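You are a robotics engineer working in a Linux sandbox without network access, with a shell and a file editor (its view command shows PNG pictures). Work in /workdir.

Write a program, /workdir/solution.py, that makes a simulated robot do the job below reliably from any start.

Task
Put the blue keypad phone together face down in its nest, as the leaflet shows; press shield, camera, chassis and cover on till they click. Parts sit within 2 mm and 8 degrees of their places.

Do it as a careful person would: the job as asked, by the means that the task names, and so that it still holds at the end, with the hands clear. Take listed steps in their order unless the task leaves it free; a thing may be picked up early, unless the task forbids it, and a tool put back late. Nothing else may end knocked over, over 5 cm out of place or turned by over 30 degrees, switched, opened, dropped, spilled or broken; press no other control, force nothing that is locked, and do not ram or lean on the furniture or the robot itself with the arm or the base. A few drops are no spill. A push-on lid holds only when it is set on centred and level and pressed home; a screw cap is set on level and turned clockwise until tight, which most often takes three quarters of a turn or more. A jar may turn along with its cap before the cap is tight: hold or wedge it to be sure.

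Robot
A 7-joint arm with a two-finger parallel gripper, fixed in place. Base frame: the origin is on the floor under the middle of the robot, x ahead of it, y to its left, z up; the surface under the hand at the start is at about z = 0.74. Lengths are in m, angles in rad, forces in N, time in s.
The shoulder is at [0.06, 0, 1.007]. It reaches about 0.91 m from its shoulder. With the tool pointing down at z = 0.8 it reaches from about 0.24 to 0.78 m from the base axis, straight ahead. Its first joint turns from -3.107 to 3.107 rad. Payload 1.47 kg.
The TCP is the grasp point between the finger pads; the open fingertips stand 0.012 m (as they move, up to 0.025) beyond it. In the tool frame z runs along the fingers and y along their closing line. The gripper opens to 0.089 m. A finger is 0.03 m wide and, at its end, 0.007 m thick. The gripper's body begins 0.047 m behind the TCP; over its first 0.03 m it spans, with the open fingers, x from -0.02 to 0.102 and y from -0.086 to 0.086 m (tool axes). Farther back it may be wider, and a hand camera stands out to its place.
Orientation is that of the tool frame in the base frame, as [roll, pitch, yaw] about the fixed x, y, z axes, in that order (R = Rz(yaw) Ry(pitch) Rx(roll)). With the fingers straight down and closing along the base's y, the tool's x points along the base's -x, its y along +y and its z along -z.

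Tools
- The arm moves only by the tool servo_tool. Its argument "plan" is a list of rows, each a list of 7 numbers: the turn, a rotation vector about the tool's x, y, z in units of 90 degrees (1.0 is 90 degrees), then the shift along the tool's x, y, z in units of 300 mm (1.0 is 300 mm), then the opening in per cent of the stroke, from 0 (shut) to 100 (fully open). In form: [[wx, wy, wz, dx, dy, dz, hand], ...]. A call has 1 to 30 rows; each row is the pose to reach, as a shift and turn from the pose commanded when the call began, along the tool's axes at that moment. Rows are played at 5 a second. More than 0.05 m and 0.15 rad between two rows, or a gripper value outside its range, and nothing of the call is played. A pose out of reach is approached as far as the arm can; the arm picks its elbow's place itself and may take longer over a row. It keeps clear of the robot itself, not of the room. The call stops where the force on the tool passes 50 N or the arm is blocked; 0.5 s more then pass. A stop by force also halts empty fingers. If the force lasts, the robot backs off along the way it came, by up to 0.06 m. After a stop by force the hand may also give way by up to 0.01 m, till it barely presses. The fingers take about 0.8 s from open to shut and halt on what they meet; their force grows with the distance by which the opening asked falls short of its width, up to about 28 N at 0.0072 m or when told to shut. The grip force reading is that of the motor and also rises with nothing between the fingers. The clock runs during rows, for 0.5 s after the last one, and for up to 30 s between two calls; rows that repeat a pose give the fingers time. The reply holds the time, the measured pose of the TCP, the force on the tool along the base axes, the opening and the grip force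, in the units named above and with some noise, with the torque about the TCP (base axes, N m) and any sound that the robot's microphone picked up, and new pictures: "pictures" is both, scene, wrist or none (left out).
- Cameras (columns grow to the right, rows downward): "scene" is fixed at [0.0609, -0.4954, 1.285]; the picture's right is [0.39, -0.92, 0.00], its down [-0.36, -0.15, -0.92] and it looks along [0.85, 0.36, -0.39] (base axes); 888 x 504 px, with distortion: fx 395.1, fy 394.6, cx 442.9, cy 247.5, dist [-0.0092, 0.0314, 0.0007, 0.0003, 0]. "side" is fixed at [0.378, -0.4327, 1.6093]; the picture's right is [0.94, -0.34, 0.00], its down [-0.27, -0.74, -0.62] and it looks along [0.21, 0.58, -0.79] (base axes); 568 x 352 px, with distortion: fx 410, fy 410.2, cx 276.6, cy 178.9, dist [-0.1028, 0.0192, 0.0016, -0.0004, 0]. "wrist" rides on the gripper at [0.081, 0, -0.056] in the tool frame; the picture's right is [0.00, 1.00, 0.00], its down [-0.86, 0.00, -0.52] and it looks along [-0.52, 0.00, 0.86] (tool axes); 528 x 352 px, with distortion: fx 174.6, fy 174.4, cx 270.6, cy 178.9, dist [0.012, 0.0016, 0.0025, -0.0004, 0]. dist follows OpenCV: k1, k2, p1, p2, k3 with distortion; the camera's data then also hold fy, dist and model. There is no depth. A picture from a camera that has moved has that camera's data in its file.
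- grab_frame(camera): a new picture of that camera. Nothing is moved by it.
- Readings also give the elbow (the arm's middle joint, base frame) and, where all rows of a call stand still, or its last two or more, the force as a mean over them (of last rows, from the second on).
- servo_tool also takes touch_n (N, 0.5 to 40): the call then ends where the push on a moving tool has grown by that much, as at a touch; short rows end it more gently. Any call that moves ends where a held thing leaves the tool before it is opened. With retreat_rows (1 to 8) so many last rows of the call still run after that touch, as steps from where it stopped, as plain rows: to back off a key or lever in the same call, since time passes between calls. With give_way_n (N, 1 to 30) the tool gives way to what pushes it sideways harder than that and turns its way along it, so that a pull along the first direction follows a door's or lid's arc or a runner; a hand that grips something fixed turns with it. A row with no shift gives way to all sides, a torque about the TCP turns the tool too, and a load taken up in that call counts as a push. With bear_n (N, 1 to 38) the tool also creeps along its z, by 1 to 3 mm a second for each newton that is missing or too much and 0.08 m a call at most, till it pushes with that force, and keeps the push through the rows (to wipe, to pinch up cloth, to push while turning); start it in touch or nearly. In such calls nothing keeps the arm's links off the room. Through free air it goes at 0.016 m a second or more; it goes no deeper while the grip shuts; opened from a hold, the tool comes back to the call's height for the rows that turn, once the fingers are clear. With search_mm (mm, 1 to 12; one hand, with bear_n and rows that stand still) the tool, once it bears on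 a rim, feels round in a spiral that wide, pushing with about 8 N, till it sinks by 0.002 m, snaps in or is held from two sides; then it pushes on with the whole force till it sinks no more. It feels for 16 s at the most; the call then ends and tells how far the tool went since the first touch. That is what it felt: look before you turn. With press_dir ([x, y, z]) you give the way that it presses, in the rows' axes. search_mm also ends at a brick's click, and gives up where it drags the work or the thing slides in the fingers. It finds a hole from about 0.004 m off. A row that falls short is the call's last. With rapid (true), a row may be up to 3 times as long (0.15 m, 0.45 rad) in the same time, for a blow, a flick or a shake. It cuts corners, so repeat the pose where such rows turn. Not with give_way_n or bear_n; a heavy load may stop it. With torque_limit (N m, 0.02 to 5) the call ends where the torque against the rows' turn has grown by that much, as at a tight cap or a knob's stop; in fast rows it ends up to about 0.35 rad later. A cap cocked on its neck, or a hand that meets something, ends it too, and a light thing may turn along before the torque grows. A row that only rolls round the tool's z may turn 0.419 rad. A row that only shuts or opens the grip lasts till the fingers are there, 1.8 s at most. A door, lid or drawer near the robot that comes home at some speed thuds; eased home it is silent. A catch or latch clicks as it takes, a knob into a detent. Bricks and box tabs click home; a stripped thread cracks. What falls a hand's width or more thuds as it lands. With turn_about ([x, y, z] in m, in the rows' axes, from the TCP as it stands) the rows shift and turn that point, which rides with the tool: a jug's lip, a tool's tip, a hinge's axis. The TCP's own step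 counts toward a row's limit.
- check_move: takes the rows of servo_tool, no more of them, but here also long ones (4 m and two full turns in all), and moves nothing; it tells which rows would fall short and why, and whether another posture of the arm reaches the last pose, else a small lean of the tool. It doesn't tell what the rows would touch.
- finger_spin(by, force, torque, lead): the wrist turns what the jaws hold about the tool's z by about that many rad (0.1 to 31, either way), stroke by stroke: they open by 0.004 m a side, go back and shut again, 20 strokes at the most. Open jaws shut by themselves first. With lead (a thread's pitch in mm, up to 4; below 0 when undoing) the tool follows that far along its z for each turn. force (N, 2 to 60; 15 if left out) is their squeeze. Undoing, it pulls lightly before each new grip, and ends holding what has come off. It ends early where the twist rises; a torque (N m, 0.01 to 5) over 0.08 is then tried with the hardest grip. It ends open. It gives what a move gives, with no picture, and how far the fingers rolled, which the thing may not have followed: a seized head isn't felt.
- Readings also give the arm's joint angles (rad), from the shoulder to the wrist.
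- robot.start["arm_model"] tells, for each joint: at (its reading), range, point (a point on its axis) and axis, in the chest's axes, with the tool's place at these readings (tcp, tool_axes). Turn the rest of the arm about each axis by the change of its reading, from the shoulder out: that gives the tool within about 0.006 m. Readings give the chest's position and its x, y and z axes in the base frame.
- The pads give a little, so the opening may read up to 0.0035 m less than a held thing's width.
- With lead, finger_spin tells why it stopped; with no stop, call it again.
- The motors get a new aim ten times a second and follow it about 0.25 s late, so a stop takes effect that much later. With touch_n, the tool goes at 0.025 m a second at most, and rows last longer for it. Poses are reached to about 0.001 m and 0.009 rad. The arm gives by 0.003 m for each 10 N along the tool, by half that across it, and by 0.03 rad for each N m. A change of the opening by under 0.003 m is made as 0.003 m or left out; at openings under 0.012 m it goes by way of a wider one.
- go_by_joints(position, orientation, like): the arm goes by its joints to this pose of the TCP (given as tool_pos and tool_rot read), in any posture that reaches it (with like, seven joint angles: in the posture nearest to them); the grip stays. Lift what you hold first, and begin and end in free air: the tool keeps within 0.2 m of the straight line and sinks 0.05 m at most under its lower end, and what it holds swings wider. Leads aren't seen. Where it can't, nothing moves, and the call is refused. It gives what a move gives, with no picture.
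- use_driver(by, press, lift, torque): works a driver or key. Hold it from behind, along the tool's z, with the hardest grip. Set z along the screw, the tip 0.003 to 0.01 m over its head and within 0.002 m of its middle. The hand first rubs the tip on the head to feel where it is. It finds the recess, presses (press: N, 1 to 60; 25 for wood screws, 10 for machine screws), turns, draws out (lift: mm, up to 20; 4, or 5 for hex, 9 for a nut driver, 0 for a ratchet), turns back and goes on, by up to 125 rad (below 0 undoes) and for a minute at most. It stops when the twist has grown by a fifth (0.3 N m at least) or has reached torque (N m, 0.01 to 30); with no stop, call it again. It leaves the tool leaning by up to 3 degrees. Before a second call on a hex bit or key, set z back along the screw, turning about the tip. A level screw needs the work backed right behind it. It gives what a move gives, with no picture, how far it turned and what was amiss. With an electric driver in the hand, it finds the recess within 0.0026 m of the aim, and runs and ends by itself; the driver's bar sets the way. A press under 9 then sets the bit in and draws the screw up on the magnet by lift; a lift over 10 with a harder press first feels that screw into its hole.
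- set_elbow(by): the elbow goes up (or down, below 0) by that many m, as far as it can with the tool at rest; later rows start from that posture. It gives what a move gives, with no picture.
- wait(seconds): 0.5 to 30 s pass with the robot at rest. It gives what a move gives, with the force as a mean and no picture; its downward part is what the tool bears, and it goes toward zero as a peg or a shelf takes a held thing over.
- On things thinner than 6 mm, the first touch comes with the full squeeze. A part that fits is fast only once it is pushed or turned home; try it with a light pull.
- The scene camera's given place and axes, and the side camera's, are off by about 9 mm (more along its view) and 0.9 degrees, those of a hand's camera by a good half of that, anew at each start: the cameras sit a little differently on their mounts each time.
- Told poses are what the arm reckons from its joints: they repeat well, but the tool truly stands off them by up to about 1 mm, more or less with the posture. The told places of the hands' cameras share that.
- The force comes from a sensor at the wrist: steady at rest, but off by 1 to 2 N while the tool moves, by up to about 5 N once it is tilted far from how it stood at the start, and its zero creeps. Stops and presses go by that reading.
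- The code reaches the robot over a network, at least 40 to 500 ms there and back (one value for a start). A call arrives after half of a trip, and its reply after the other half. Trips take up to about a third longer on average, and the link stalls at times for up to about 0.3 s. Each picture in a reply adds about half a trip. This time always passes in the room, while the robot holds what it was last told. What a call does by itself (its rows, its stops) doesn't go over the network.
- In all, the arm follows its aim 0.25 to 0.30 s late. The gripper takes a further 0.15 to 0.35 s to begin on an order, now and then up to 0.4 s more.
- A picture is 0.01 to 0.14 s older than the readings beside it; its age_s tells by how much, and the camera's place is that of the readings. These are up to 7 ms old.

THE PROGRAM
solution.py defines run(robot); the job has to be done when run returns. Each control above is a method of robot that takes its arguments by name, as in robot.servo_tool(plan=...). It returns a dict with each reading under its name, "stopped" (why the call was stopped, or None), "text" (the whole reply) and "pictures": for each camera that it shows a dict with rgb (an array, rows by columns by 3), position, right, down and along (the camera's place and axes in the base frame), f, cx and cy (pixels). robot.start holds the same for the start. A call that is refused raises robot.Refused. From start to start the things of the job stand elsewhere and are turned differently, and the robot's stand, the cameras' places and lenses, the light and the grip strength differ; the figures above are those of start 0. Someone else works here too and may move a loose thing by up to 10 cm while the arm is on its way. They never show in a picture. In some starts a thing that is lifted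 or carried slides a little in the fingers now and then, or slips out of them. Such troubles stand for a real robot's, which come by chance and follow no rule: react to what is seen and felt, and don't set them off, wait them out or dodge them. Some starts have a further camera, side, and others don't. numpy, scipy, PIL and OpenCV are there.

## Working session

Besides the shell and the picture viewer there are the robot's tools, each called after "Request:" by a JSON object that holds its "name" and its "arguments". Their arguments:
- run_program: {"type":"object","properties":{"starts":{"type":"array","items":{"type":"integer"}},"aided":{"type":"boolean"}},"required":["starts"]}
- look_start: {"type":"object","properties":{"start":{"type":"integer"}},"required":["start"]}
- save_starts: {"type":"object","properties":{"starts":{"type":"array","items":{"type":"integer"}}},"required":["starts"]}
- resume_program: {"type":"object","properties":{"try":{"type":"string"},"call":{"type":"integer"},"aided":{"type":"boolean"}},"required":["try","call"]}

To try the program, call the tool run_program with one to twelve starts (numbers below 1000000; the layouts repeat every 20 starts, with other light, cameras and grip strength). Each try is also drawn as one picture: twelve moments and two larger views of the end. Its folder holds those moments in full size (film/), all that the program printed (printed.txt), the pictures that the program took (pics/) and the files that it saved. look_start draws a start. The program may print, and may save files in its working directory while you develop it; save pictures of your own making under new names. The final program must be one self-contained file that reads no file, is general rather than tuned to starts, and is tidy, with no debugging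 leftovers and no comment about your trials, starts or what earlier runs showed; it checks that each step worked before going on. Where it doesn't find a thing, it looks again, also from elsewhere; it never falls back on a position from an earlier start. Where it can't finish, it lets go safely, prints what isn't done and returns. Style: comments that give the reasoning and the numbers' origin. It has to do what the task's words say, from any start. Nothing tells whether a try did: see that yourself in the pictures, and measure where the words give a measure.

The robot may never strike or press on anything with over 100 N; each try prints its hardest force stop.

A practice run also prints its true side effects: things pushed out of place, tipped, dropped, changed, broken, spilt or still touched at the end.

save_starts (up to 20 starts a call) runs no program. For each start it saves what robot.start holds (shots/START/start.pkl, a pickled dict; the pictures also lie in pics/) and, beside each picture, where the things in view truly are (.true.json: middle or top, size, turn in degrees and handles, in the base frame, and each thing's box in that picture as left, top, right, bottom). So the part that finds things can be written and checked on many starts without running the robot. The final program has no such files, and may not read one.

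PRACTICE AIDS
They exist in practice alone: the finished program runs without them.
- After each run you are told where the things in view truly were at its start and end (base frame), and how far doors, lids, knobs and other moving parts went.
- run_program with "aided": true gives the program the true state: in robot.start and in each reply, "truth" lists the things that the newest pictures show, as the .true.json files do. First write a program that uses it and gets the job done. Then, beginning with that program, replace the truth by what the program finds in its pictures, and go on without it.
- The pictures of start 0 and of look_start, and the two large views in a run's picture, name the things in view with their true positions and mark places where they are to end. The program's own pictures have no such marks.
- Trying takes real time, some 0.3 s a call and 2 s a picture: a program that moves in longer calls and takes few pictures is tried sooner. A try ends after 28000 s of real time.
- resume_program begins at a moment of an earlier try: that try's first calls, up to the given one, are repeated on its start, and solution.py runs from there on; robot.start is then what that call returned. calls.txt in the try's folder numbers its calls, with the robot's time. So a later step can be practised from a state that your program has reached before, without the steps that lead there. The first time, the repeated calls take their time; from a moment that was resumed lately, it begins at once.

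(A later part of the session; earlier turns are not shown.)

```bash
cd /workdir && cat runs/013_start14/log.txt | cut -c1-220
```

```text
#3 nest? 0.40 (0.70 1.00 [639.26 -12.51 754.00 -90.17°])
#5 cal 0.79 1.00 [637.16 -6.97 761.42 -90.05°]
#7 cal 0.68 0.91 [641.96 -3.79 762.00 -89.92°]
#9 cal 0.74 0.98 [636.68 -5.11 761.71 -89.96°]
#11 cal 0.78 1.00 [636.68 -6.58 761.60 -90.11°]
#13 cal 0.74 1.00 [640.36 -6.59 762.18 -89.93°]
#18 X [-1.77 -2.37  6.49] [ 0.3  -0.35 -0.18] nest [639.33 -3.97 754.99 -89.96°] res [0.63 0.16 0.2  0.14 0.4 ]
#26 survey shell [(0.66, array([-157., -118.])), (0.48, array([-157., -116.])), (0.41, array([-146.,  -15.]))] TRUE [520, 151] yaw -100.0 tilt 0 z [753, 759]
#26 survey menu pad [(0.63, array([ 146., -116.])), (0.43, array([ 146., -118.])), (0.35, array([280.,  -6.]))] TRUE [523, -149] yaw -74.0 tilt 0 z [753, 757]
#26 survey number pad [(0.78, array([171.,  47.])), (0.49, array([147.,  40.])), (0.48, array([176.,  30.]))] TRUE [686, -174] yaw -74.0 tilt 0 z [753, 757]
#26 survey earpiece [(0.87, array([123., -47.])), (0.5, array([240.,  74.])), (0.48, array([-159., -174.]))] TRUE [592, -126] yaw -74.0 tilt 0 z [753, 756]
#26 survey screen [(0.81, array([99., 25.])), (0.28, array([-320.,   27.])), (0.27, array([283., -62.]))] TRUE [665, -102] yaw -74.0 tilt 0 z [753, 756]
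#26 survey board [(0.81, array([-326.,  -87.])), (0.38, array([-327.,  -86.])), (0.33, array([-81., -17.]))] TRUE [551, 324] yaw -100.0 tilt 0 z [753, 756]
#26 survey camera [(0.74, array([173., -33.])), (0.64, array([174., -32.])), (0.56, array([-234., -119.]))] TRUE [607, -177] yaw -74.0 tilt 0 z [753, 758]
#26 survey shield [(0.47, array([245.,  68.])), (0.43, array([-141.,   51.])), (0.43, array([-107.,   44.]))] TRUE [708, -248] yaw -74.0 tilt 0 z [753, 756]
#26 survey motor [(0.85, array([274.,  -3.])), (0.66, array([275.,  -4.])), (0.51, array([96., 40.]))] TRUE [636, -277] yaw -74.0 tilt 0 z [753, 757]
#26 survey torch [(0.79, array([225., -18.])), (0.73, array([224., -18.])), (0.59, array([225., -18.]))] TRUE [622, -228] yaw -74.0 tilt 0 z [753, 758]
#26 survey SIM [(0.61, array([287., -75.])), (0.26, array([295., -73.])), (0.25, array([286., -74.]))] TRUE [564, -290] yaw -74.0 tilt 0 z [753, 754]
#26 survey speaker [(0.8, array([218., -96.])), (0.53, array([218., -96.])), (0.4, array([-328.,  -97.]))] TRUE [544, -221] yaw -74.0 tilt 0 z [753, 757]
#26 survey chassis [(0.85, array([-240., -104.])), (0.64, array([-243., -104.])), (0.37, array([-234.,  -64.]))] TRUE [535, 238] yaw -100.0 tilt 0 z [753, 761]
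#26 survey battery [(0.72, array([-138.,   14.])), (0.43, array([174.,  52.])), (0.41, array([-343., -156.]))] TRUE [652, 136] yaw -100.0 tilt 0 z [753, 758]
#26 survey cover [(0.88, array([-266.,   37.])), (0.33, array([-212.,   28.])), (0.32, array([-304.,   43.]))] TRUE [675, 264] yaw -10.0 tilt 0 z [753, 759]
#26 grip shell 0 0 0.00
#28 == shell 0.77 0.71 1.00 [520.30 150.38 753.99 -99.81°] TRUE [520, 151] yaw -100.0 tilt 0 z [753, 759]
#28 grip shell 0 0 0.00
#30   located 0.66 [-0.   -0.08 -0.27 -0.    0.    0.  ] TRUE [520, 151] yaw -100.0 tilt 0 z [753, 759]
#34   gripped 53.80 18.80 [ 0.  -0.4  0.5] [-0.64 -0.18  0.09  0.01]
#35   in grip 0.58 [ 0.47 -0.89 -0.   -0.    0.    0.47] TRUE [520, 151] yaw -100.0 tilt 0 z [753, 759] [520.24 150.07 753.99 -99.80°]
#38   carried 0.61 [-0.46 -0.13 -0.    0.    0.   -0.37] 53.80 18.10 TRUE [597, -4] yaw -90.0 tilt 0 z [782, 788] [598.37 -4.65 783.19 -90.02°]
#42   hover True [ 0.11  0.11  4.02 -0.04] [ 0.2 -0.7  0.1]
#43   touch [ 0.21  0.06 -0.08 -0.16] [-0.3 -0.6  0.3]
#44   before release TRUE [639, -3] yaw -90.0 tilt 0 z [754, 760] [640.12 -3.94 755.04 -90.04°]
#48   RESULT 0.63 [ 0.19  0.22 -0.12] TRUE [639, -3] yaw -90.0 tilt 0 z [754, 760]
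#53   PAT -0.00 [-0.4 -0.3  2.4]
#54 grip menu pad 0 0 0.00
#56 == menu pad 0.59 0.67 1.00 [523.03 -149.46 753.99 -73.73°] TRUE [523, -149] yaw -74.0 tilt 0 z [753, 757]
#56 grip menu pad 0 0 0.00
#58   located 0.63 [ 0.    0.02 -0.43 -0.   -0.    0.01] TRUE [523, -149] yaw -74.0 tilt 0 z [753, 757]
#61   gripped 42.10 9.60 [ 0.  -0.5  0.7] [ 0.3   0.16 -0.22  0.35]
#62   in grip 0.56 [ 0.07  0.01  0.   -0.    0.    0.02] TRUE [523, -149] yaw -74.0 tilt 0 z [753, 757] [522.95 -149.18 753.99 -73.31°]
#65   carried 0.25 [-0.02  0.1   0.   -0.    0.    0.25] 42.10 9.40 TRUE [549, -4] yaw -90.0 tilt 1 z [780, 785] [549.56 -5.10 781.46 -89.68°]
#65   whole 0.58 0.43 [-0.08 -0.06  0.   -0.    0.    0.06]
#65   carrier 0.59 0.43 [-0.01  0.01  0.   -0.    0.   -0.01] in nest [ 0.1   0.17 -0.07]
#68   hover True [-0.16  0.04  6.46 -0.07] [-0.1 -0.6  0.3]
#69   before release TRUE [633, -4] yaw -90.0 tilt 0 z [760, 765] [633.87 -4.04 761.44 -90.19°]
#73   RESULT 0.91 [ 0.13 -0.36  0.04] TRUE [633, -4] yaw -90.0 tilt 0 z [754, 758]
#79   PAT -0.11 [-0.5 -0.4  2.3]
#80 grip number pad 0 0 0.00
#82 == number pad 0.79 0.92 1.00 [686.90 -174.97 754.00 -73.76°] TRUE [686, -174] yaw -74.0 tilt 0 z [753, 757]
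#82 grip number pad 0 0 0.00
#84   located 0.94 [-0.01 -0.05  0.95  0.    0.    0.05] TRUE [686, -174] yaw -74.0 tilt 0 z [753, 757]
#87   gripped 42.10 8.30 [-0.2 -0.5  0.6] [0.16 0.04 0.77 0.03]
#88   in grip 0.91 [ 0.1  -1.05  0.   -0.    0.    0.31] TRUE [686, -174] yaw -74.0 tilt 0 z [753, 757] [686.88 -174.89 754.00 -73.66°]
#91   carried 0.89 [-0.03 -0.01  0.   -0.    0.   -0.04] 42.10 8.40 TRUE [523, -5] yaw -90.0 tilt 0 z [781, 785] [523.94 -5.48 781.22 -89.54°]
#91   whole 0.59 0.19 [-0.15 -0.07  0.   -0.    0.   -0.06]
#91   carrier 0.58 0.19 [ 0.01 -0.09  0.   -0.    0.   -0.03] in nest [-0.04  0.01 -0.16]
#96   hover True [0.07 0.13 5.76 0.05] [-0.2 -0.3  0.1]
#97   before release TRUE [606, -3] yaw -90.0 tilt 0 z [760, 765] [606.46 -3.83 760.97 -90.02°]
#101   RESULT 0.92 [ 0.01 -0.11  0.25] TRUE [606, -3] yaw -90.0 tilt 0 z [754, 758]
#106   PAT -0.11 [-0.9 -0.3  2.5]
#107 grip earpiece 0 -10 0.00
#109 == earpiece 0.82 0.90 1.00 [592.06 -126.44 753.99 -73.99°] TRUE [592, -126] yaw -74.0 tilt 0 z [753, 756]
#109 grip earpiece 0 -10 0.00
#111   located 0.88 [ 0.03  0.   -0.72  0.    0.   -0.14] TRUE [592, -126] yaw -74.0 tilt 0 z [753, 756]
#114   gripped 16.00 17.50 [-0.1 -0.4  0.4] [-0.1   0.29  0.37 -0.02]
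#115   in grip 0.83 [ 0.07  0.31 -0.    0.   -0.    0.04] TRUE [592, -126] yaw -74.0 tilt 0 z [753, 756] [591.99 -126.20 753.99 -74.02°]
#118   carried 0.54 [-0.01 -0.46 -0.    0.    0.   -1.16] 16.00 17.70 TRUE [617, -4] yaw -90.0 tilt 0 z [781, 784] [617.13 -4.17 782.55 -89.98°]
#118   whole 0.76 0.94 [ 0.18 -0.01  0.   -0.   -0.   -0.1 ]
#118   carrier 0.72 0.94 [0.04 0.06 0.   0.   0.   0.06] in nest [ 0.19  0.06 -0.19]
#121   hover True [0.05 0.21 2.75 0.02] [-0.4  0.1  0.9]
#122   before release TRUE [691, -4] yaw -90.0 tilt 0 z [758, 760] [691.01 -4.18 758.97 -90.00°]
#126   RESULT 0.88 [-0.06  0.23 -0.09] TRUE [691, -4] yaw -90.0 tilt 0 z [755, 758]
#131   PAT -0.31 [-0.8 -0.1  2.6]
#132 grip screen 0 0 0.00
#134 == screen 0.81 0.88 1.00 [665.61 -102.91 754.00 -73.81°] TRUE [665, -102] yaw -74.0 tilt 0 z [753, 756]
#134 grip screen 0 0 0.00
#136   located 0.85 [-0.03 -0.03  0.24 -0.    0.    0.01] TRUE [665, -102] yaw -74.0 tilt 0 z [753, 756]
#139   gripped 41.30 18.70 [ 0.1 -0.1  0.5] [ 0.11 -0.45  0.97  0.17]
#140   in grip 0.69 [ 0.19 -0.72 -0.    0.    0.    0.68] TRUE [666, -103] yaw -74.0 tilt 0 z [753, 756] [665.79 -103.54 754.00 -73.62°]
#143   carried 0.85 [-0.17 -0.07 -0.    0.    0.    0.26] 41.30 18.80 TRUE [582, -5] yaw -90.0 tilt 0 z [782, 785] [582.70 -5.76 783.21 -89.83°]
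#143   whole 0.83 0.91 [-0.01 -0.23  0.01 -0.   -0.   -0.01]
#143   carrier 0.79 0.91 [ 0.06  0.04  0.   -0.    0.    0.1 ] in nest [ 0.23 -0.13 -0.1 ]
#146   hover True [-0.05 -0.06  4.9   0.07] [-0.1 -0.3  0.5]
#147   before release TRUE [664, -4] yaw -90.0 tilt 0 z [760, 763] [664.21 -4.37 761.20 -89.85°]
#151   RESULT 0.96 [-0.46  0.38  0.16] TRUE [664, -3] yaw -90.0 tilt 0 z [755, 758]
#156   PAT -0.12 [-0.4 -0.4  2.7]
#157 grip board 0 0 0.00
#159 == board 0.86 0.67 1.00 [551.24 324.03 753.99 -99.97°] TRUE [551, 324] yaw -100.0 tilt 0 z [753, 756]
#159 grip board 0 0 0.00
#161   located 0.66 [-0.01 -0.    0.44  0.    0.    0.02] TRUE [551, 324] yaw -100.0 tilt 0 z [753, 756]
#164   gripped 47.20 17.80 [-0.2 -0.1  1. ] [ 0.43  0.21  0.24 -0.15]
#165   in grip 0.61 [ 0.14 -0.61  0.   -0.    0.    0.2 ] TRUE [551, 324] yaw -100.0 tilt 0 z [753, 756] [551.26 324.16 753.99 -100.06°]
#168   carried 0.66 [-0.01  0.03  0.   -0.    0.   -0.03] 47.20 17.90 TRUE [593, -4] yaw -90.0 tilt 0 z [788, 792] [593.53 -4.58 789.30 -90.23°]
#168   whole 0.72 0.71 [ 0.02 -0.92  0.    0.   -0.    0.19]
#168   carrier 0.69 0.70 [ 0.02 -0.07  0.    0.   -0.   -0.14] in nest [ 0.27 -1.12 -0.06]
#177   hover True [ 0.04  0.06  4.44 -0.21] [ 0.  -0.2  0.4]
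#178   before release TRUE [638, -4] yaw -90.0 tilt 0 z [763, 766] [638.49 -4.19 763.74 -90.22°]
#182   RESULT 0.72 [-0.26  1.22  0.16] TRUE [639, -3] yaw -90.0 tilt 0 z [758, 761]
#187   PAT -0.33 [-0.3 -0.3  2.9]
#188 grip camera 0 -8 0.00
#190 == camera 0.84 0.91 1.00 [607.14 -177.36 753.99 -73.68°] TRUE [607, -177] yaw -74.0 tilt 0 z [753, 758]
#190 grip camera 0 -8 0.00
#192   located 0.87 [-0.01  0.01 -0.53  0.   -0.    0.01] TRUE [607, -177] yaw -74.0 tilt 0 z [753, 758]
#195   gripped 9.00 19.80 [ 0.1 -0.2  0.9] [-0.03  0.3  -0.26  0.16]
#196   in grip 0.65 [ 0.34 -0.41 -0.    0.   -0.   -2.15] TRUE [607, -177] yaw -74.0 tilt 0 z [753, 758] [607.16 -177.44 753.99 -73.49°]
#199   carried 0.80 [-1.43  0.66 -0.    0.    0.    4.29] 9.00 19.40 TRUE [610, -4] yaw -89.0 tilt 0 z [785, 789] [610.20 -4.83 785.75 -89.43°]
#199   whole 0.60 0.97 [-0.06  0.02 -0.    0.    0.    0.03]
#199   carrier 0.72 0.97 [-0.02  0.   -0.    0.    0.   -0.02] in nest [-0.08  0.13  0.12]
#201   hover True [-0.21  0.04  1.8  -0.  ] [-0.1 -0.2  0.9]
#202   before release TRUE [686, -3] yaw -90.0 tilt 0 z [761, 766] [686.88 -3.93 762.64 -89.87°]
#206   RESULT 0.32 [-1.58  1.56 -0.26] TRUE [686, -3] yaw -90.0 tilt 0 z [761, 765]
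#211   PAT 1.37 [ 0.1 -0.1  2.7]
#212   press 8 -0.50 [-1.2 -0.3  8.1]
#213   press 13 -0.70 [-2.1  0.2 11.9]
#214    TEXT ['heard: snap']
#214   press 18 -1.60 [-6.5  0.4 18. ]
#215   CLICK True
#223   PAT 0.17 [-0.2 -0.1  2.6]
#224 grip shield 0.25 0 0.00
#226 == shield 0.50 0.82 1.00 [708.09 -248.84 753.99 -73.97°] TRUE [708, -248] yaw -74.0 tilt 0 z [753, 756]
#226 grip shield 0.25 0 0.00
#228   located 0.74 [ 0.09 -0.01  0.67 -0.   -0.   -0.16] TRUE [708, -248] yaw -74.0 tilt 0 z [753, 756]
#233   gripped 30.00 18.30 [0.  0.  0.7] [ 0.4  -0.14 -0.16 -0.11]
#234   in grip 0.59 [ 0.07 -0.36  0.   -0.   -0.    0.17] TRUE [708, -248] yaw -74.0 tilt 0 z [753, 756] [708.20 -249.22 753.99 -74.03°]
#237   carried 0.49 [-0.01 -0.4   0.   -0.   -0.   -1.07] 30.00 18.20 TRUE [594, -5] yaw -89.0 tilt 0 z [787, 790] [594.72 -5.31 787.21 -89.55°]
#237   whole 0.66 0.93 [-0.24 -0.67  0.    0.    0.   -0.14]
#237   carrier 0.71 0.95 [0.   0.03 0.   0.   0.   0.09] in nest [-0.32 -0.52  0.08]
#241   hover True [0.14 0.02 3.32 0.07] [ 0.1 -0.3  0.6]
#242   before release TRUE [666, -3] yaw -89.0 tilt 0 z [763, 767] [666.54 -3.70 764.10 -89.61°]
#246   RESULT 0.87 [-0.19 -0.2  -0.15] TRUE [665, -3] yaw -90.0 tilt 0 z [761, 764]
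#251   PAT 1.27 [-0.4 -0.3  3.1]
#252   press 8 -0.30 [-0.3 -0.2  7.3]
#253   press 13 -0.70 [-0.6  0.2 12.4]
#254   press 18 -0.90 [-3.4  0.3 18.5]
#255   press 23 -1.10 [-4.4  0.3 22.8]
#256    TEXT ['heard: snap']
#256   press 28 -2.10 [-5.8  0.2 26.9]
#257   CLICK True
#266   PAT -0.13 [-0.3 -0.1  2.9]
#267 grip motor 0 -7 0.00
#269 == motor 0.90 0.83 1.00 [636.02 -278.08 753.99 -70.86°] TRUE [636, -277] yaw -74.0 tilt 0 z [753, 757]
#269 grip motor 0 -7 0.00
#271   located 0.72 [-0.   -0.02  0.08  0.    0.   -0.  ] TRUE [636, -277] yaw -74.0 tilt 0 z [753, 757]
#275   gripped 9.70 18.00 [-0.2 -0.1  1. ] [-0.1   0.2  -0.3   0.14]
#276   in grip 0.47 [-0.14 -0.26  0.   -0.   -0.    0.  ] TRUE [636, -278] yaw -74.0 tilt 0 z [753, 757] [635.80 -278.15 753.99 -70.62°]
#279   carried 0.51 [ 0.27  0.05 -0.    0.   -0.    0.  ] 9.70 17.70 TRUE [684, 89] yaw -93.0 tilt 0 z [785, 789] [684.63 88.26 785.87 -89.81°]
#279   whole 0.60 0.65 [ 0.45 -0.1  -0.01  0.   -0.   -0.03]
#279   carrier 0.72 0.69 [-0.04 -0.03 -0.    0.   -0.    0.08] in nest [ 0.08 -0.65  0.13]
#291   hover True [0.1  0.26 3.53 0.  ] [ 0.  -0.4  0.9]
#292   before release TRUE [686, 12] yaw -93.0 tilt 0 z [763, 767] [686.02 11.16 763.88 -89.84°]
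#296   RESULT 0.92 [ 0.38 -0.03  0.  ] TRUE [686, 12] yaw -88.0 tilt 0 z [759, 763]
#301   PAT -0.73 [-0.2 -0.5  3.2]
#302 grip torch 0 -7 0.00
#305 == torch 0.80 0.95 1.00 [621.59 -228.35 753.99 -74.10°] TRUE [622, -228] yaw -74.0 tilt 0 z [753, 758]
#305 grip torch 0 -7 0.00
#307   located 0.52 [0.01 0.02 1.19 0.   0.   0.36] TRUE [622, -228] yaw -74.0 tilt 0 z [753, 758]
#312   gripped 8.20 22.30 [ 0.2 -0.4  1. ] [ 0.13 -0.    0.09  0.04]
#313   in grip -0.26 [ 0.51  0.56 -0.   -0.    0.   -2.49] TRUE [622, -228] yaw -74.0 tilt 0 z [753, 758] [621.65 -228.34 753.99 -74.03°]
#316   carried -0.56 [-0.36 -0.68 -0.   -0.    0.    1.65] 8.20 22.20 TRUE [687, -96] yaw -90.0 tilt 0 z [785, 789] [687.07 -96.11 785.55 -89.77°]
#316   whole 0.67 0.66 [-0.2   0.19 -0.01  0.    0.   -0.12]
#316   carrier 0.73 0.68 [-0.02 -0.03 -0.    0.    0.    0.06] in nest [-0.14 -0.49  0.06]
#319   hover True [0.16 0.03 2.54 0.01] [ 0.1 -0.7  0.9]
#320   before release TRUE [686, -18] yaw -90.0 tilt 0 z [762, 766] [686.40 -18.72 762.76 -89.75°]
#324   RESULT 0.98 [ 0.12 -0.34  0.19] TRUE [686, -18] yaw -90.0 tilt 0 z [759, 764]
#329   PAT -0.12 [-0.2 -0.7  3. ]
#330 grip SIM 0 0 0.00
#332 == SIM 0.78 0.77 1.00 [564.26 -290.76 753.99 -73.79°] TRUE [564, -290] yaw -74.0 tilt 0 z [753, 754]
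#332 grip SIM 0 0 0.00
#334   located 0.75 [ 0.04  0.   -0.   -0.    0.    0.22] TRUE [564, -290] yaw -74.0 tilt 0 z [753, 754]
#339   gripped 25.00 18.30 [-0.3 -0.2  0.9] [-0.37  0.38  0.37  0.25]
#340   in grip 0.64 [-0.12  0.03  0.   -0.    0.    0.21] TRUE [564, -290] yaw -74.0 tilt 0 z [753, 754] [564.21 -290.61 753.99 -73.50°]
#343   carried 0.42 [ 0.01 -0.41  0.   -0.    0.   -0.73] 25.00 18.10 TRUE [545, -5] yaw -90.0 tilt 1 z [788, 789] [545.98 -5.25 788.65 -89.96°]
#343   whole 0.70 0.44 [ 0.08 -0.26  0.   -0.    0.   -0.07]
#343   carrier 0.75 0.44 [ 0.02  0.   -0.   -0.    0.    0.03] in nest [-0.04 -0.74  0.02]
#351   hover True [ 0.25 -0.05  4.46 -0.01] [ 0.1 -0.9  0.9]
#352   before release TRUE [630, -3] yaw -90.0 tilt 0 z [764, 765] [630.16 -4.02 764.86 -89.97°]
#356   RESULT 0.81 [-0.28  0.3  -0.16] TRUE [630, -3] yaw -90.0 tilt 0 z [759, 760]
#361   PAT 0.09 [-0.2 -0.7  3.1]
#362 grip speaker 0 0 0.00
#364 == speaker 0.84 0.91 1.00 [543.83 -221.68 753.99 -73.43°] TRUE [544, -221] yaw -74.0 tilt 0 z [753, 757]
#364 grip speaker 0 0 0.00
#366   located 0.91 [ 0.03 -0.01  0.45  0.   -0.   -0.14] TRUE [544, -221] yaw -74.0 tilt 0 z [753, 757]
#369   gripped 21.80 18.00 [ 0.  -0.9  1.3] [-0.18 -0.08  0.6  -0.16]
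#370   in grip 0.82 [ 0.04 -0.41  0.    0.    0.    0.8 ] TRUE [544, -221] yaw -74.0 tilt 0 z [753, 758] [543.88 -221.85 753.99 -73.62°]
#373   carried 0.76 [-0.28 -0.28 -0.    0.    0.   -0.79] 21.80 17.90 TRUE [508, -4] yaw -90.0 tilt 0 z [783, 788] [507.89 -5.17 784.37 -89.79°]
#373   whole 0.31 0.12 [-0.13 -0.03  0.   -0.   -0.    0.36]
#373   carrier 0.50 0.12 [ 0.16  0.39 -0.    0.   -0.   -0.25] in nest [-0.01 -0.38  0.13]
#386   hover True [-0.13  0.33  1.62  0.01] [ 0.1 -0.8  1.1]
#387   before release TRUE [593, -3] yaw -90.0 tilt 0 z [761, 766] [592.97 -3.92 762.07 -89.82°]
#391   RESULT 0.86 [-0.18  0.02  0.54] TRUE [592, -3] yaw -90.0 tilt 0 z [759, 764]
#396   PAT 0.00 [ 0.  -0.7  3.7]
#397 grip chassis 0 0 0.00
#399 == chassis 0.81 0.77 1.00 [535.81 237.38 753.99 -100.04°] TRUE [535, 238] yaw -100.0 tilt 0 z [753, 761]
#399 grip chassis 0 0 0.00
#401   located 0.77 [ 0.06 -0.13  0.15 -0.   -0.    0.03] TRUE [535, 238] yaw -100.0 tilt 0 z [753, 761]
#406   gripped 53.80 17.50 [ 0.1 -0.6  1.2] [-0.16  0.22  0.39 -0.33]
#407   in grip 0.80 [ 0.08 -0.02  0.   -0.    0.    0.23] TRUE [535, 238] yaw -100.0 tilt 0 z [753, 761] [535.83 237.46 753.99 -100.43°]
#410   carried 0.75 [ 0.02  0.11  0.   -0.   -0.   -0.04] 53.80 17.70 TRUE [594, -5] yaw -90.0 tilt 0 z [785, 793] [594.25 -5.45 786.00 -90.33°]
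#410   whole 0.71 0.63 [ 0.13 -0.53 -0.   -0.    0.   -0.09]
#410   carrier 0.38 0.63 [-0.12  0.66 -0.   -0.   -0.   -0.14] in nest [ 0.17 -1.84 -0.25]
#421   hover True [ 0.22 -0.12  4.88 -0.2 ] [ 0.2 -0.5  0.7]
#422   touch [ 0.67  0.08  1.18 -0.2 ] [ 0.2 -0.6  1.9]
#423   before release TRUE [638, -4] yaw -90.0 tilt 0 z [758, 767] [638.49 -4.29 759.75 -90.34°]
#427   RESULT 0.58 [0.28 1.04 0.15] TRUE [638, -4] yaw -90.0 tilt 0 z [758, 767]
#434   PAT 1.58 [-0.1 -0.4  3.1]
#435   press 8 -0.20 [-0.9 -0.7  7.7]
#436   press 13 -0.20 [-4.1  0.  14.1]
#437    TEXT ['heard: snap']
#437   press 18 -1.90 [-1.8  0.  16.7]
#438   CLICK True
#445   PAT 0.44 [ 0.3 -0.4  3.1]
#446 grip battery 0 0 0.00
#448 == battery 0.78 0.72 1.00 [653.04 135.24 753.99 -100.09°] TRUE [652, 136] yaw -100.0 tilt 0 z [753, 758]
#448 grip battery 0 0 0.00
#450   located 0.71 [ 0.03 -0.07  0.61  0.    0.   -0.04] TRUE [652, 136] yaw -100.0 tilt 0 z [753, 758]
#454   gripped 33.90 18.60 [ 0.  -0.8  1. ] [-0.23  0.3   0.34 -0.09]
#455   in grip 0.68 [ 0.14 -0.86  0.   -0.    0.    0.24] TRUE [653, 136] yaw -100.0 tilt 0 z [753, 758] [653.03 135.18 753.99 -100.20°]
#458   carried 0.77 [ 0.04  0.03  0.   -0.    0.    0.14] 33.90 17.80 TRUE [552, -5] yaw -90.0 tilt 1 z [788, 794] [551.83 -5.22 788.89 -90.37°]
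#458   whole 0.53 0.46 [-0.32  0.95 -0.    0.   -0.    0.07]
#458   carrier 0.54 0.46 [ 0.01  0.   -0.    0.   -0.    0.02] in nest [ 0.15  0.16 -0.  ]
#461   hover True [-0.08 -0.08  3.36  0.04] [ 0.1 -0.6  0.7]
#462   before release TRUE [630, -4] yaw -90.0 tilt 0 z [766, 771] [630.28 -4.60 766.80 -89.88°]
#466   RESULT 0.70 [0.15 0.59 0.22] TRUE [630, -3] yaw -90.0 tilt 0 z [764, 770]
#471   PAT 1.59 [ 0.  -0.4  3.1]
#472 grip cover 0 0 0.00
#474 == cover 0.78 0.59 1.00 [675.76 262.96 753.99 -10.21°] TRUE [675, 264] yaw -10.0 tilt 0 z [753, 759]
#474 grip cover 0 0 0.00
#476   located 0.59 [ 0.05 -0.04  0.23  0.   -0.    0.03] TRUE [675, 264] yaw -10.0 tilt 0 z [753, 759]
#481   gripped 53.80 17.90 [ 0.4 -0.6  0.9] [-0.35  0.16  0.49  0.02]
#482   in grip 0.66 [ 0.14 -0.33  0.   -0.    0.   -0.07] TRUE [675, 264] yaw -10.0 tilt 0 z [753, 759] [675.39 263.03 753.99 -10.16°]
#485   carried 0.71 [-0.08  0.04  0.    0.   -0.   -0.01] 53.80 19.00 TRUE [598, -5] yaw -90.0 tilt 0 z [790, 797] [597.93 -5.20 790.74 -90.00°]
#485   whole 0.49 0.62 [ 0.15 -0.49 -0.   -0.   -0.   -0.01]
#485   carrier 0.49 0.62 [-0.04 -0.   -0.   -0.   -0.   -0.04] in nest [ 0.26 -0.34 -0.06]
#491   hover True [0.2  0.02 5.72 0.02] [ 0.1 -0.8  0.5]
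#492   touch [0.2  0.22 1.02 0.02] [ 0.4 -0.6  0.9]
#493   before release TRUE [639, -4] yaw -90.0 tilt 0 z [765, 771] [639.49 -4.31 765.46 -89.99°]
#497   RESULT 0.58 [-0.53  0.65 -0.26] TRUE [639, -3] yaw -90.0 tilt 0 z [765, 770]
#502   PAT 1.30 [ 0.4 -0.6  2.8]
#503   press 8 -0.20 [-0.2 -0.7  7.1]
#504   press 13 -0.70 [-2.5  0.  13.3]
#505   press 18 -0.90 [-4.9  0.1 18.2]
#506   press 23 -1.10 [-6.9  0.1 24.1]
#507    TEXT ['heard: snap']
#507   press 28 -1.90 [-6.9 -0.6 26.7]
#508   CLICK True
#517   PAT 0.10 [-0.4 -0.7  2.9]
```

```bash
cd /workdir && cat runs/013_start1/log.txt | cut -c1-220
```

```text
#3 nest? 0.40 (0.67 1.00 [485.87 482.89 754.00 -45.22°])
#5 cal 0.79 1.00 [488.40 482.31 756.58 -45.14°]
#7 cal 0.70 0.94 [491.11 485.23 757.48 -45.20°]
#9 cal 0.73 0.97 [487.04 484.17 757.05 -45.24°]
#11 cal 0.79 1.00 [488.01 482.09 756.57 -45.19°]
#13 cal 0.74 1.00 [489.67 483.35 757.66 -45.25°]
#18 X [-2.02 -1.78  2.57] [ 0.39  0.18 -0.24] nest [488.96 485.06 753.99 -44.92°] res [0.45 0.27 0.2  0.3  0.32]
#26 survey shell [(0.69, array([-156.,  -71.])), (0.47, array([-160.,  -67.])), (0.43, array([-88., -15.]))] TRUE [330, 544] yaw -52.0 tilt 0 z [753, 759]
#26 survey menu pad [(0.8, array([148., -55.])), (0.37, array([160., -57.])), (0.36, array([172., 107.]))] TRUE [554, 341] yaw -52.0 tilt 0 z [753, 757]
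#26 survey number pad [(0.83, array([237.,  84.])), (0.51, array([234.,  65.])), (0.47, array([261.,  80.]))] TRUE [716, 377] yaw -52.0 tilt 0 z [753, 757]
#26 survey earpiece [(0.73, array([154.,  18.])), (0.46, array([-219.,   -4.])), (0.46, array([-238.,  -77.]))] TRUE [610, 388] yaw -52.0 tilt 0 z [753, 756]
#26 survey screen [(0.89, array([163.,  94.])), (0.32, array([155.,  91.])), (0.29, array([300.,   6.]))] TRUE [670, 437] yaw -52.0 tilt 0 z [753, 756]
#26 survey board [(0.73, array([-326.,  -50.])), (0.65, array([-329.,  -51.])), (0.36, array([-81.,  26.]))] TRUE [221, 682] yaw -52.0 tilt 0 z [753, 756]
#26 survey camera [(0.86, array([207.,  11.])), (0.6, array([-252.,  -73.])), (0.56, array([-259.,  -31.]))] TRUE [643, 346] yaw -52.0 tilt 0 z [753, 758]
#26 survey shield [(0.59, array([313.,  74.])), (0.44, array([122., -81.])), (0.42, array([323.,  72.]))] TRUE [763, 316] yaw -52.0 tilt 0 z [753, 756]
#26 survey motor [(0.9, array([311.,  -3.])), (0.66, array([311.,  -3.])), (0.51, array([165., 107.]))] TRUE [707, 263] yaw -52.0 tilt 0 z [753, 757]
#26 survey torch [(0.77, array([259.,   4.])), (0.7, array([259.,   3.])), (0.47, array([233., 100.]))] TRUE [675, 304] yaw -52.0 tilt 0 z [753, 758]
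#26 survey SIM [(0.63, array([293., -75.])), (0.32, array([301., -76.])), (0.3, array([-251.,  110.]))] TRUE [644, 225] yaw -52.0 tilt 0 z [753, 754]
#26 survey speaker [(0.88, array([222., -65.])), (0.57, array([222., -66.])), (0.42, array([-146., -124.]))] TRUE [600, 282] yaw -52.0 tilt 0 z [753, 757]
#26 survey chassis [(0.86, array([-243.,  -60.])), (0.73, array([-243.,  -61.])), (0.46, array([-249.,  -97.]))] TRUE [275, 613] yaw -52.0 tilt 0 z [753, 761]
#26 survey battery [(0.71, array([-146.,   63.])), (0.4, array([243.,  88.])), (0.39, array([-122.,   61.]))] TRUE [429, 633] yaw -52.0 tilt 0 z [753, 758]
#26 survey cover [(0.87, array([-275.,   77.])), (0.36, array([-312.,   83.])), (0.35, array([-220.,   68.]))] TRUE [348, 735] yaw 38.0 tilt 0 z [753, 759]
#26 grip shell 0 0 0.00
#28 == shell 0.74 0.70 1.00 [329.73 543.16 752.99 -51.33°] TRUE [330, 544] yaw -52.0 tilt 0 z [753, 759]
#28 grip shell 0 0 0.00
#30   located 0.67 [ 0.   -0.06 -0.35 -0.   -0.    0.03] TRUE [330, 544] yaw -52.0 tilt 0 z [753, 759]
#35   gripped 54.00 18.20 [-0.2  0.1  0.4] [ 0.27 -0.31 -0.21  0.  ]
#36   in grip 0.65 [ 0.57  0.06 -0.   -0.   -0.    0.49] TRUE [331, 543] yaw -51.0 tilt 0 z [753, 759] [330.10 542.70 752.99 -51.43°]
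#39   carried 0.65 [-0.38 -0.06 -0.   -0.    0.   -0.19] 54.00 18.70 TRUE [459, 454] yaw -45.0 tilt 0 z [782, 789] [458.73 453.25 782.85 -45.07°]
#41   hover True [ 0.19 -0.1   4.61  0.01] [-0.3 -0.3  0.2]
#42   touch [ 0.13 -0.03  1.11 -0.11] [-0.6 -0.5  1. ]
#43   before release TRUE [490, 485] yaw -45.0 tilt 0 z [755, 762] [489.04 485.08 755.23 -45.08°]
#47   RESULT 0.63 [ 0.33  0.26 -0.04] TRUE [489, 485] yaw -45.0 tilt 0 z [754, 760]
#52   PAT 0.10 [-0.6 -0.4  2.5]
#53 grip menu pad 0 0 0.00
#55 == menu pad 0.71 0.67 1.00 [554.22 341.20 752.99 -52.52°] TRUE [554, 341] yaw -52.0 tilt 0 z [753, 757]
#55 grip menu pad 0 0 0.00
#57   located 0.64 [ 0.    0.03 -0.04 -0.   -0.    0.01] TRUE [554, 341] yaw -52.0 tilt 0 z [753, 757]
#63   gripped 42.00 10.30 [-0.2 -0.3  0.3] [0.37 0.01 0.28 0.19]
#64   in grip 0.51 [ 0.16 -0.01  0.   -0.    0.   -1.1 ] TRUE [555, 341] yaw -52.0 tilt 0 z [753, 757] [554.43 340.92 752.99 -52.39°]
#67   carried 0.20 [-0.03  0.45  0.   -0.    0.    0.38] 42.00 10.70 TRUE [426, 419] yaw -45.0 tilt 0 z [780, 785] [425.57 419.43 780.67 -45.32°]
#67   whole 0.59 0.45 [-0.23  0.28  0.   -0.    0.   -0.06]
#67   carrier 0.59 0.45 [-0.01  0.02  0.   -0.    0.   -0.03] in nest [ 0.09  0.56 -0.13]
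#77   hover True [-0.09  0.31  6.08 -0.01] [-0.1 -0.3  0.5]
#78   before release TRUE [486, 482] yaw -45.0 tilt 0 z [760, 764] [485.69 481.90 760.31 -45.22°]
#82   RESULT 0.92 [0.11 0.06 0.04] TRUE [486, 482] yaw -45.0 tilt 0 z [754, 758]
#87   PAT -0.11 [-0.6 -0.3  2.4]
#88 grip number pad 0.25 0 0.00
#90 == number pad 0.80 0.93 1.00 [715.90 377.28 752.99 -52.44°] TRUE [716, 377] yaw -52.0 tilt 0 z [753, 757]
#90 grip number pad 0.25 0 0.00
#92   located 0.94 [ 0.06 -0.01  0.62 -0.   -0.    0.  ] TRUE [716, 377] yaw -52.0 tilt 0 z [753, 757]
#95   gripped 42.00 10.70 [-0.1 -0.4  0.5] [-0.11  0.34  0.02  0.1 ]
#96   in grip 0.89 [ 0.25 -0.4   0.   -0.    0.    0.22] TRUE [716, 377] yaw -52.0 tilt 0 z [753, 757] [715.78 377.44 752.99 -52.42°]
#99   carried 0.88 [ 0.    0.01  0.   -0.    0.   -0.08] 42.00 10.20 TRUE [416, 411] yaw -45.0 tilt 0 z [782, 786] [415.67 410.53 782.17 -45.24°]
#99   whole 0.74 0.79 [ 0.19  0.41  0.   -0.    0.    0.16]
#99   carrier 0.73 0.79 [ 0.01 -0.03  0.   -0.    0.   -0.02] in nest [0.28 0.94 0.02]
#103   hover True [-0.18  0.16  7.02  0.07] [-0.3 -0.4  0.4]
#104   before release TRUE [466, 462] yaw -45.0 tilt 0 z [761, 765] [466.17 462.17 761.10 -44.80°]
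#108   RESULT 0.96 [-0.32 -0.58 -0.05] TRUE [466, 462] yaw -45.0 tilt 0 z [754, 758]
#113   PAT -0.01 [-0.4 -0.3  2.1]
#114 grip earpiece 0 -10 0.00
#116 == earpiece 0.71 0.90 1.00 [610.35 388.26 752.99 -52.66°] TRUE [610, 388] yaw -52.0 tilt 0 z [753, 756]
#116 grip earpiece 0 -10 0.00
#118   located 0.85 [ 0.01 -0.   -0.3   0.    0.    0.02] TRUE [610, 388] yaw -52.0 tilt 0 z [753, 756]
#121   gripped 16.00 17.20 [ 0.  -0.3  0.3] [ 0.31  0.02 -0.53 -0.13]
#122   in grip 0.72 [ 0.24  0.21 -0.    0.    0.    0.57] TRUE [611, 388] yaw -53.0 tilt 0 z [753, 756] [610.43 388.15 752.99 -52.94°]
#125   carried 0.83 [ 0.19 -0.85 -0.   -0.   -0.   -1.35] 16.00 17.30 TRUE [473, 466] yaw -45.0 tilt 0 z [783, 785] [472.88 466.17 782.71 -45.21°]
#125   whole 0.76 0.95 [ 0.04 -0.69 -0.    0.    0.    0.12]
#125   carrier 0.73 0.94 [ 0.01 -0.28  0.    0.    0.   -0.01] in nest [ 0.33 -0.03  0.12]
#127   hover True [-0.09 -0.11  3.24  0.02] [-0.1 -0.3  0.3]
#128   before release TRUE [526, 521] yaw -44.0 tilt 0 z [759, 761] [525.51 521.18 758.55 -44.76°]
#132   RESULT 0.90 [0.06 0.62 0.01] TRUE [526, 522] yaw -45.0 tilt 0 z [755, 758]
#138   PAT -0.11 [ 0.1 -0.1  2.4]
#139 grip screen 0.25 0 0.00
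#141 == screen 0.84 0.88 1.00 [670.25 436.58 752.99 -52.39°] TRUE [670, 437] yaw -52.0 tilt 0 z [753, 756]
#141 grip screen 0.25 0 0.00
#143   located 0.88 [ 0.05  0.    0.21 -0.   -0.   -0.13] TRUE [670, 437] yaw -52.0 tilt 0 z [753, 756]
#147   gripped 41.30 18.00 [-0.2 -0.1  0.7] [-0.45  0.05  0.19  0.1 ]
#148   in grip 0.71 [ 0.21 -0.46 -0.    0.   -0.    0.3 ] TRUE [670, 437] yaw -52.0 tilt 0 z [753, 756] [669.98 436.93 752.99 -52.39°]
#151   carried 0.68 [ 0.09  0.15  0.   -0.    0.   -0.17] 41.30 18.50 TRUE [458, 452] yaw -45.0 tilt 0 z [783, 786] [457.64 451.84 782.66 -44.90°]
#151   whole 0.80 0.87 [ 0.09  0.32 -0.    0.    0.   -0.03]
#151   carrier 0.77 0.87 [ 0.03 -0.04  0.    0.    0.    0.04] in nest [0.45 0.25 0.13]
#154   hover True [ 0.14 -0.16  6.91  0.02] [-0.3 -0.3  0.3]
#155   before release TRUE [507, 503] yaw -45.0 tilt 1 z [762, 765] [507.18 502.61 761.95 -44.89°]
#159   RESULT 0.95 [-0.02 -0.09 -0.16] TRUE [507, 503] yaw -45.0 tilt 0 z [755, 758]
#164   PAT 0.09 [-0.8  0.5  2.4]
#165 grip board 0 0 0.00
#167 == board 0.83 0.65 1.00 [220.28 681.61 752.99 -51.47°] TRUE [221, 682] yaw -52.0 tilt 0 z [753, 756]
#167 grip board 0 0 0.00
#169   located 0.64 [ 0.06 -0.05  0.45  0.    0.    0.03] TRUE [221, 682] yaw -52.0 tilt 0 z [753, 756]
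#175   gripped 47.50 18.30 [-0.4  0.3  1.8] [ 0.2  -0.35  1.04  0.08]
#176   in grip 0.61 [ 0.25 -0.85  0.   -0.    0.    0.22] TRUE [221, 682] yaw -51.0 tilt 0 z [753, 756] [220.36 681.51 752.99 -51.55°]
#179   carried 0.67 [-0.01  0.05  0.   -0.    0.   -0.01] 47.50 18.70 TRUE [458, 451] yaw -45.0 tilt 0 z [788, 791] [457.78 451.31 787.48 -45.05°]
#179   whole 0.77 0.71 [ 0.46 -0.26  0.    0.   -0.    0.07]
#179   carrier 0.73 0.70 [ 0.01 -0.04  0.    0.   -0.   -0.1 ] in nest [ 0.91 -0.04  0.1 ]
#184   hover True [ 0.08  0.12  3.96 -0.09] [0.  0.  0.2]
#185   before release TRUE [490, 485] yaw -45.0 tilt 0 z [762, 765] [489.78 484.79 762.10 -45.04°]
#189   RESULT 0.70 [-0.49  0.47 -0.15] TRUE [490, 485] yaw -45.0 tilt 0 z [758, 761]
#194   PAT -0.12 [-0.5 -0.7  2.6]
#195 grip camera 0 -8 0.00
#197 == camera 0.78 0.85 1.00 [642.75 346.30 752.99 -52.57°] TRUE [643, 346] yaw -52.0 tilt 0 z [753, 758]
#197 grip camera 0 -8 0.00
#199   located 0.84 [ 0.03 -0.02 -0.07  0.   -0.   -0.14] TRUE [643, 346] yaw -52.0 tilt 0 z [753, 758]
#202   gripped 8.80 19.00 [-0.3 -0.2  0.3] [ 0.13  0.13 -0.06 -0.11]
#203   in grip 0.57 [ 0.47  0.2  -0.    0.   -0.    1.35] TRUE [643, 346] yaw -53.0 tilt 0 z [753, 758] [642.80 346.23 752.99 -52.78°]
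#206   carried 0.80 [ 0.03  0.26 -0.    0.    0.    1.18] 8.80 19.40 TRUE [468, 462] yaw -45.0 tilt 1 z [784, 789] [468.39 462.44 784.67 -45.14°]
#206   whole 0.57 0.97 [ 0.15 -0.37 -0.   -0.    0.    0.03]
#206   carrier 0.69 0.97 [ 0.    0.01 -0.   -0.    0.    0.09] in nest [0.57 0.07 0.07]
#208   hover True [-0.18 -0.1   1.72  0.01] [-0.2  0.   0.4]
#209   before release TRUE [523, 518] yaw -45.0 tilt 0 z [761, 766] [522.55 518.22 761.33 -44.82°]
#213   RESULT 0.48 [-0.27 -0.16  2.85] TRUE [523, 518] yaw -45.0 tilt 0 z [761, 765]
#218   PAT 1.28 [-0.5  0.   2. ]
#219    TEXT ['heard: snap']
#219   press 8 -1.40 [-0.6 -0.6  7.4]
#220   CLICK True
#226   PAT 0.18 [-0.5 -0.2  1.8]
#227 grip shield 0.25 0 0.00
#229 == shield 0.53 0.80 1.00 [762.98 316.20 752.99 -52.78°] TRUE [763, 316] yaw -52.0 tilt 0 z [753, 756]
#229 grip shield 0.25 0 0.00
#231   located 0.75 [ 0.09 -0.05  0.87  0.   -0.    0.04] TRUE [763, 316] yaw -52.0 tilt 0 z [753, 756]
#234   gripped 30.00 18.30 [-0.1 -0.4  0.3] [-0.42  0.32 -0.04 -0.02]
#235   in grip 0.56 [ 0.26  0.04  0.   -0.   -0.    0.07] TRUE [763, 316] yaw -53.0 tilt 0 z [753, 756] [762.72 316.54 752.99 -52.90°]
#238   carried 0.45 [-0.03 -0.4   0.   -0.    0.    0.03] 30.00 18.60 TRUE [458, 452] yaw -45.0 tilt 0 z [787, 790] [458.20 451.98 787.17 -44.96°]
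#238   whole 0.64 0.94 [-0.04 -1.08 -0.    0.    0.   -0.35]
#238   carrier 0.72 0.96 [ 0.01  0.02 -0.    0.    0.    0.13] in nest [ 0.54 -0.98 -0.15]
#242   hover True [-0.05  0.09  4.09  0.06] [-0.4 -0.2  0. ]
#243   before release TRUE [508, 503] yaw -45.0 tilt 0 z [763, 766] [508.23 503.16 763.16 -44.95°]
#247   RESULT 0.87 [ 0.2   0.37 -1.32] TRUE [508, 504] yaw -46.0 tilt 0 z [761, 764]
#252   PAT 1.39 [-0.2 -0.1  2.1]
#253   press 8 -0.30 [-1.  -0.9  7.1]
#254   press 13 -0.70 [-2.2 -2.4 12. ]
#255   press 18 -1.00 [-4.  -4.3 18.3]
#256   press 23 -1.10 [-2.4 -3.6 22.2]
#257    TEXT ['heard: snap']
#257   press 28 -2.20 [-5.3 -5.8 26.8]
#258   CLICK True
#269   PAT 0.29 [-0.3 -0.3  2. ]
#270 grip motor 0 -7 0.00
#272 == motor 0.90 0.81 1.00 [706.57 262.72 752.99 -54.47°] TRUE [707, 263] yaw -52.0 tilt 0 z [753, 757]
#272 grip motor 0 -7 0.00
#274   located 0.73 [-0.01 -0.01  0.24  0.    0.   -0.  ] TRUE [707, 263] yaw -52.0 tilt 0 z [753, 757]
#278   gripped 9.50 19.30 [ 0.1 -0.2  0.3] [-0.24  0.33  0.8  -0.12]
#279   in grip 0.36 [-0.36 -0.23  0.   -0.   -0.   -0.  ] TRUE [706, 263] yaw -53.0 tilt 0 z [753, 757] [706.54 262.69 752.99 -54.74°]
#282   carried 0.36 [-0.1   0.26 -0.    0.   -0.    0.  ] 9.50 19.00 TRUE [456, 584] yaw -43.0 tilt 0 z [783, 787] [456.00 583.64 783.25 -45.29°]
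#282   whole 0.63 0.68 [ 0.21  0.73 -0.    0.   -0.    0.2 ]
#282   carrier 0.71 0.72 [-0.02  0.05  0.   -0.    0.    0.  ] in nest [ 0.73 -0.2   0.05]
#284   hover True [ 0.17 -0.01  3.07  0.01] [ 0.1 -0.3  0.2]
#285   before release TRUE [512, 529] yaw -43.0 tilt 0 z [762, 766] [512.44 528.58 762.25 -44.81°]
#289   RESULT 0.91 [0.17 0.12 0.  ] TRUE [512, 529] yaw -45.0 tilt 0 z [759, 763]
#294   PAT -0.52 [-0.1 -0.1  2. ]
#295 grip torch 0 -7 0.00
#297 == torch 0.77 0.95 1.00 [675.05 304.05 752.99 -52.66°] TRUE [675, 304] yaw -52.0 tilt 0 z [753, 758]
#297 grip torch 0 -7 0.00
#299   located 0.72 [-0.02  0.01 -0.56  0.    0.    0.06] TRUE [675, 304] yaw -52.0 tilt 0 z [753, 758]
#303   gripped 8.00 21.50 [ 0.  -0.3  0.2] [-0.51  0.41  0.29 -0.13]
#304   in grip -0.36 [ 0.13  0.14 -0.   -0.    0.   -3.13] TRUE [675, 304] yaw -53.0 tilt 1 z [753, 758] [674.69 303.78 752.99 -52.88°]
#307   carried -0.54 [-0.15 -0.45 -0.   -0.    0.    2.02] 8.00 22.10 TRUE [590, 452] yaw -45.0 tilt 1 z [785, 790] [589.89 451.87 784.79 -45.08°]
#307   whole 0.67 0.70 [-0.02 -0.44 -0.   -0.   -0.    0.16]
#307   carrier 0.73 0.72 [-0.02  0.04  0.   -0.   -0.   -0.06] in nest [ 0.68 -0.61  0.15]
#313   hover True [ 0.17  0.1   3.09 -0.01] [-0.2 -0.4 -0.1]
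#314   before release TRUE [533, 507] yaw -45.0 tilt 1 z [762, 767] [533.27 506.79 762.20 -45.01°]
#318   RESULT 0.97 [ 0.28  0.46 -0.45] TRUE [533, 507] yaw -45.0 tilt 0 z [759, 764]
#323   PAT -0.02 [-0.1 -0.3  1.6]
#324 grip SIM 0 0 0.00
#326 == SIM 0.82 0.75 1.00 [643.80 224.65 752.99 -52.39°] TRUE [644, 225] yaw -52.0 tilt 0 z [753, 754]
#326 grip SIM 0 0 0.00
#328   located 0.75 [-0.   -0.02 -0.26 -0.   -0.   -0.14] TRUE [644, 225] yaw -52.0 tilt 0 z [753, 754]
#331   gripped 24.80 18.00 [-0.3 -0.6  0. ] [-0.06 -0.15 -0.13 -0.02]
#332   in grip 0.62 [-0.09  0.36  0.   -0.    0.   -0.22] TRUE [644, 225] yaw -52.0 tilt 0 z [753, 754] [643.94 224.46 752.99 -52.49°]
#335   carried 0.42 [ 0.24 -0.53  0.   -0.    0.    0.21] 24.80 18.10 TRUE [423, 416] yaw -45.0 tilt 0 z [787, 788] [422.88 415.44 786.80 -44.77°]
#335   whole 0.65 0.44 [-0.12 -0.04 -0.   -0.    0.   -0.27]
#335   carrier 0.73 0.45 [ 0.02  0.01 -0.    0.    0.   -0.09] in nest [ 0.59 -0.64 -0.21]
#342   hover True [ 0.11 -0.13  4.44  0.01] [-0.1 -0.3 -0.1]
#343   before release TRUE [483, 478] yaw -45.0 tilt 0 z [764, 765] [482.88 477.59 763.94 -45.27°]
#347   RESULT 0.82 [1.71 0.26 0.01] TRUE [484, 477] yaw -45.0 tilt 4 z [759, 762]
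#352   PAT 0.08 [-0.5 -0.4  1.7]
#353 grip speaker 0 0 0.00
#355 == speaker 0.85 0.89 1.00 [600.06 281.68 752.99 -52.63°] TRUE [600, 282] yaw -52.0 tilt 0 z [753, 757]
#355 grip speaker 0 0 0.00
#357   located 0.88 [-0.02 -0.    0.34  0.    0.    0.09] TRUE [600, 282] yaw -52.0 tilt 0 z [753, 757]
#362   gripped 22.00 18.50 [ 0.1 -0.2  0.1] [-0.24 -0.06 -0.    0.19]
#363   in grip 0.75 [ 0.   -0.81  0.   -0.    0.    0.06] TRUE [600, 282] yaw -52.0 tilt 0 z [753, 758] [599.87 281.94 752.99 -52.51°]
#366   carried 0.76 [-0.05 -0.26 -0.    0.    0.    0.39] 22.00 18.70 TRUE [396, 390] yaw -45.0 tilt 0 z [784, 788] [395.59 390.08 783.68 -44.94°]
#366   whole 0.29 0.13 [-0.28 -0.63 -0.   -0.   -0.    0.66]
#366   carrier 0.24 0.13 [-0.51  0.6  -0.    0.    0.   -0.06] in nest [-0.22 -0.69  0.39]
#369   hover True [ 0.11 -0.13  2.22  0.03] [-0.3 -0.2  0.1]
#370   before release TRUE [456, 452] yaw -44.0 tilt 0 z [762, 766] [455.75 451.62 761.74 -44.47°]
#374   RESULT 0.85 [-0.05  0.36 -0.34] TRUE [456, 452] yaw -45.0 tilt 0 z [759, 764]
#379   PAT 0.08 [-0.1 -0.7  2.2]
#380 grip chassis 0 0 0.00
#382 == chassis 0.80 0.76 1.00 [275.05 612.47 752.99 -51.51°] TRUE [275, 613] yaw -52.0 tilt 0 z [753, 761]
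#382 grip chassis 0 0 0.00
#384   located 0.77 [ 0.03 -0.08  0.07 -0.   -0.    0.  ] TRUE [275, 613] yaw -52.0 tilt 0 z [753, 761]
#389   gripped 54.00 19.00 [-0.3  0.1  0. ] [ 0.01 -0.21 -0.21  0.01]
#390   in grip 0.80 [ 0.27 -0.28  0.   -0.    0.    0.19] TRUE [275, 612] yaw -51.0 tilt 0 z [753, 761] [275.03 612.50 752.99 -51.61°]
#393   carried 0.76 [-0.04  0.09  0.   -0.   -0.   -0.12] 54.00 18.80 TRUE [458, 451] yaw -44.0 tilt 0 z [785, 794] [458.11 451.27 785.64 -44.52°]
#393   whole 0.64 0.63 [ 0.27 -0.59 -0.   -0.   -0.   -0.95]
#393   carrier 0.31 0.64 [ 0.34  0.61  0.    0.    0.   -0.2 ] in nest [ 1.43 -1.85 -0.62]
#398   hover True [ 0.06 -0.07  4.44  0.12] [-0.2  0.  -0.1]
#399   touch [-0.01  1.36  2.84  0.12] [ 1.1  2.4 -0.7]
#400   before release TRUE [489, 484] yaw -45.0 tilt 0 z [760, 769] [488.82 484.10 760.29 -45.46°]
#404   RESULT 0.51 [-1.03  1.28  0.67] TRUE [489, 485] yaw -45.0 tilt 0 z [758, 767]
#409   PAT 1.66 [-0.3  0.2  2.1]
#410   press 8 -0.20 [-0.8 -0.6  7.4]
#411   press 13 -0.60 [-1.8 -1.9 12.8]
#412   press 18 -0.70 [-2.9 -2.7 16.4]
#413    TEXT ['heard: snap']
#413   press 23 -5.40 [-1.7 -1.4 18.9]
#414   CLICK True
#415 STOP stopped in row 2: the held thing left the tool; the commanded pose is now the measured one
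```

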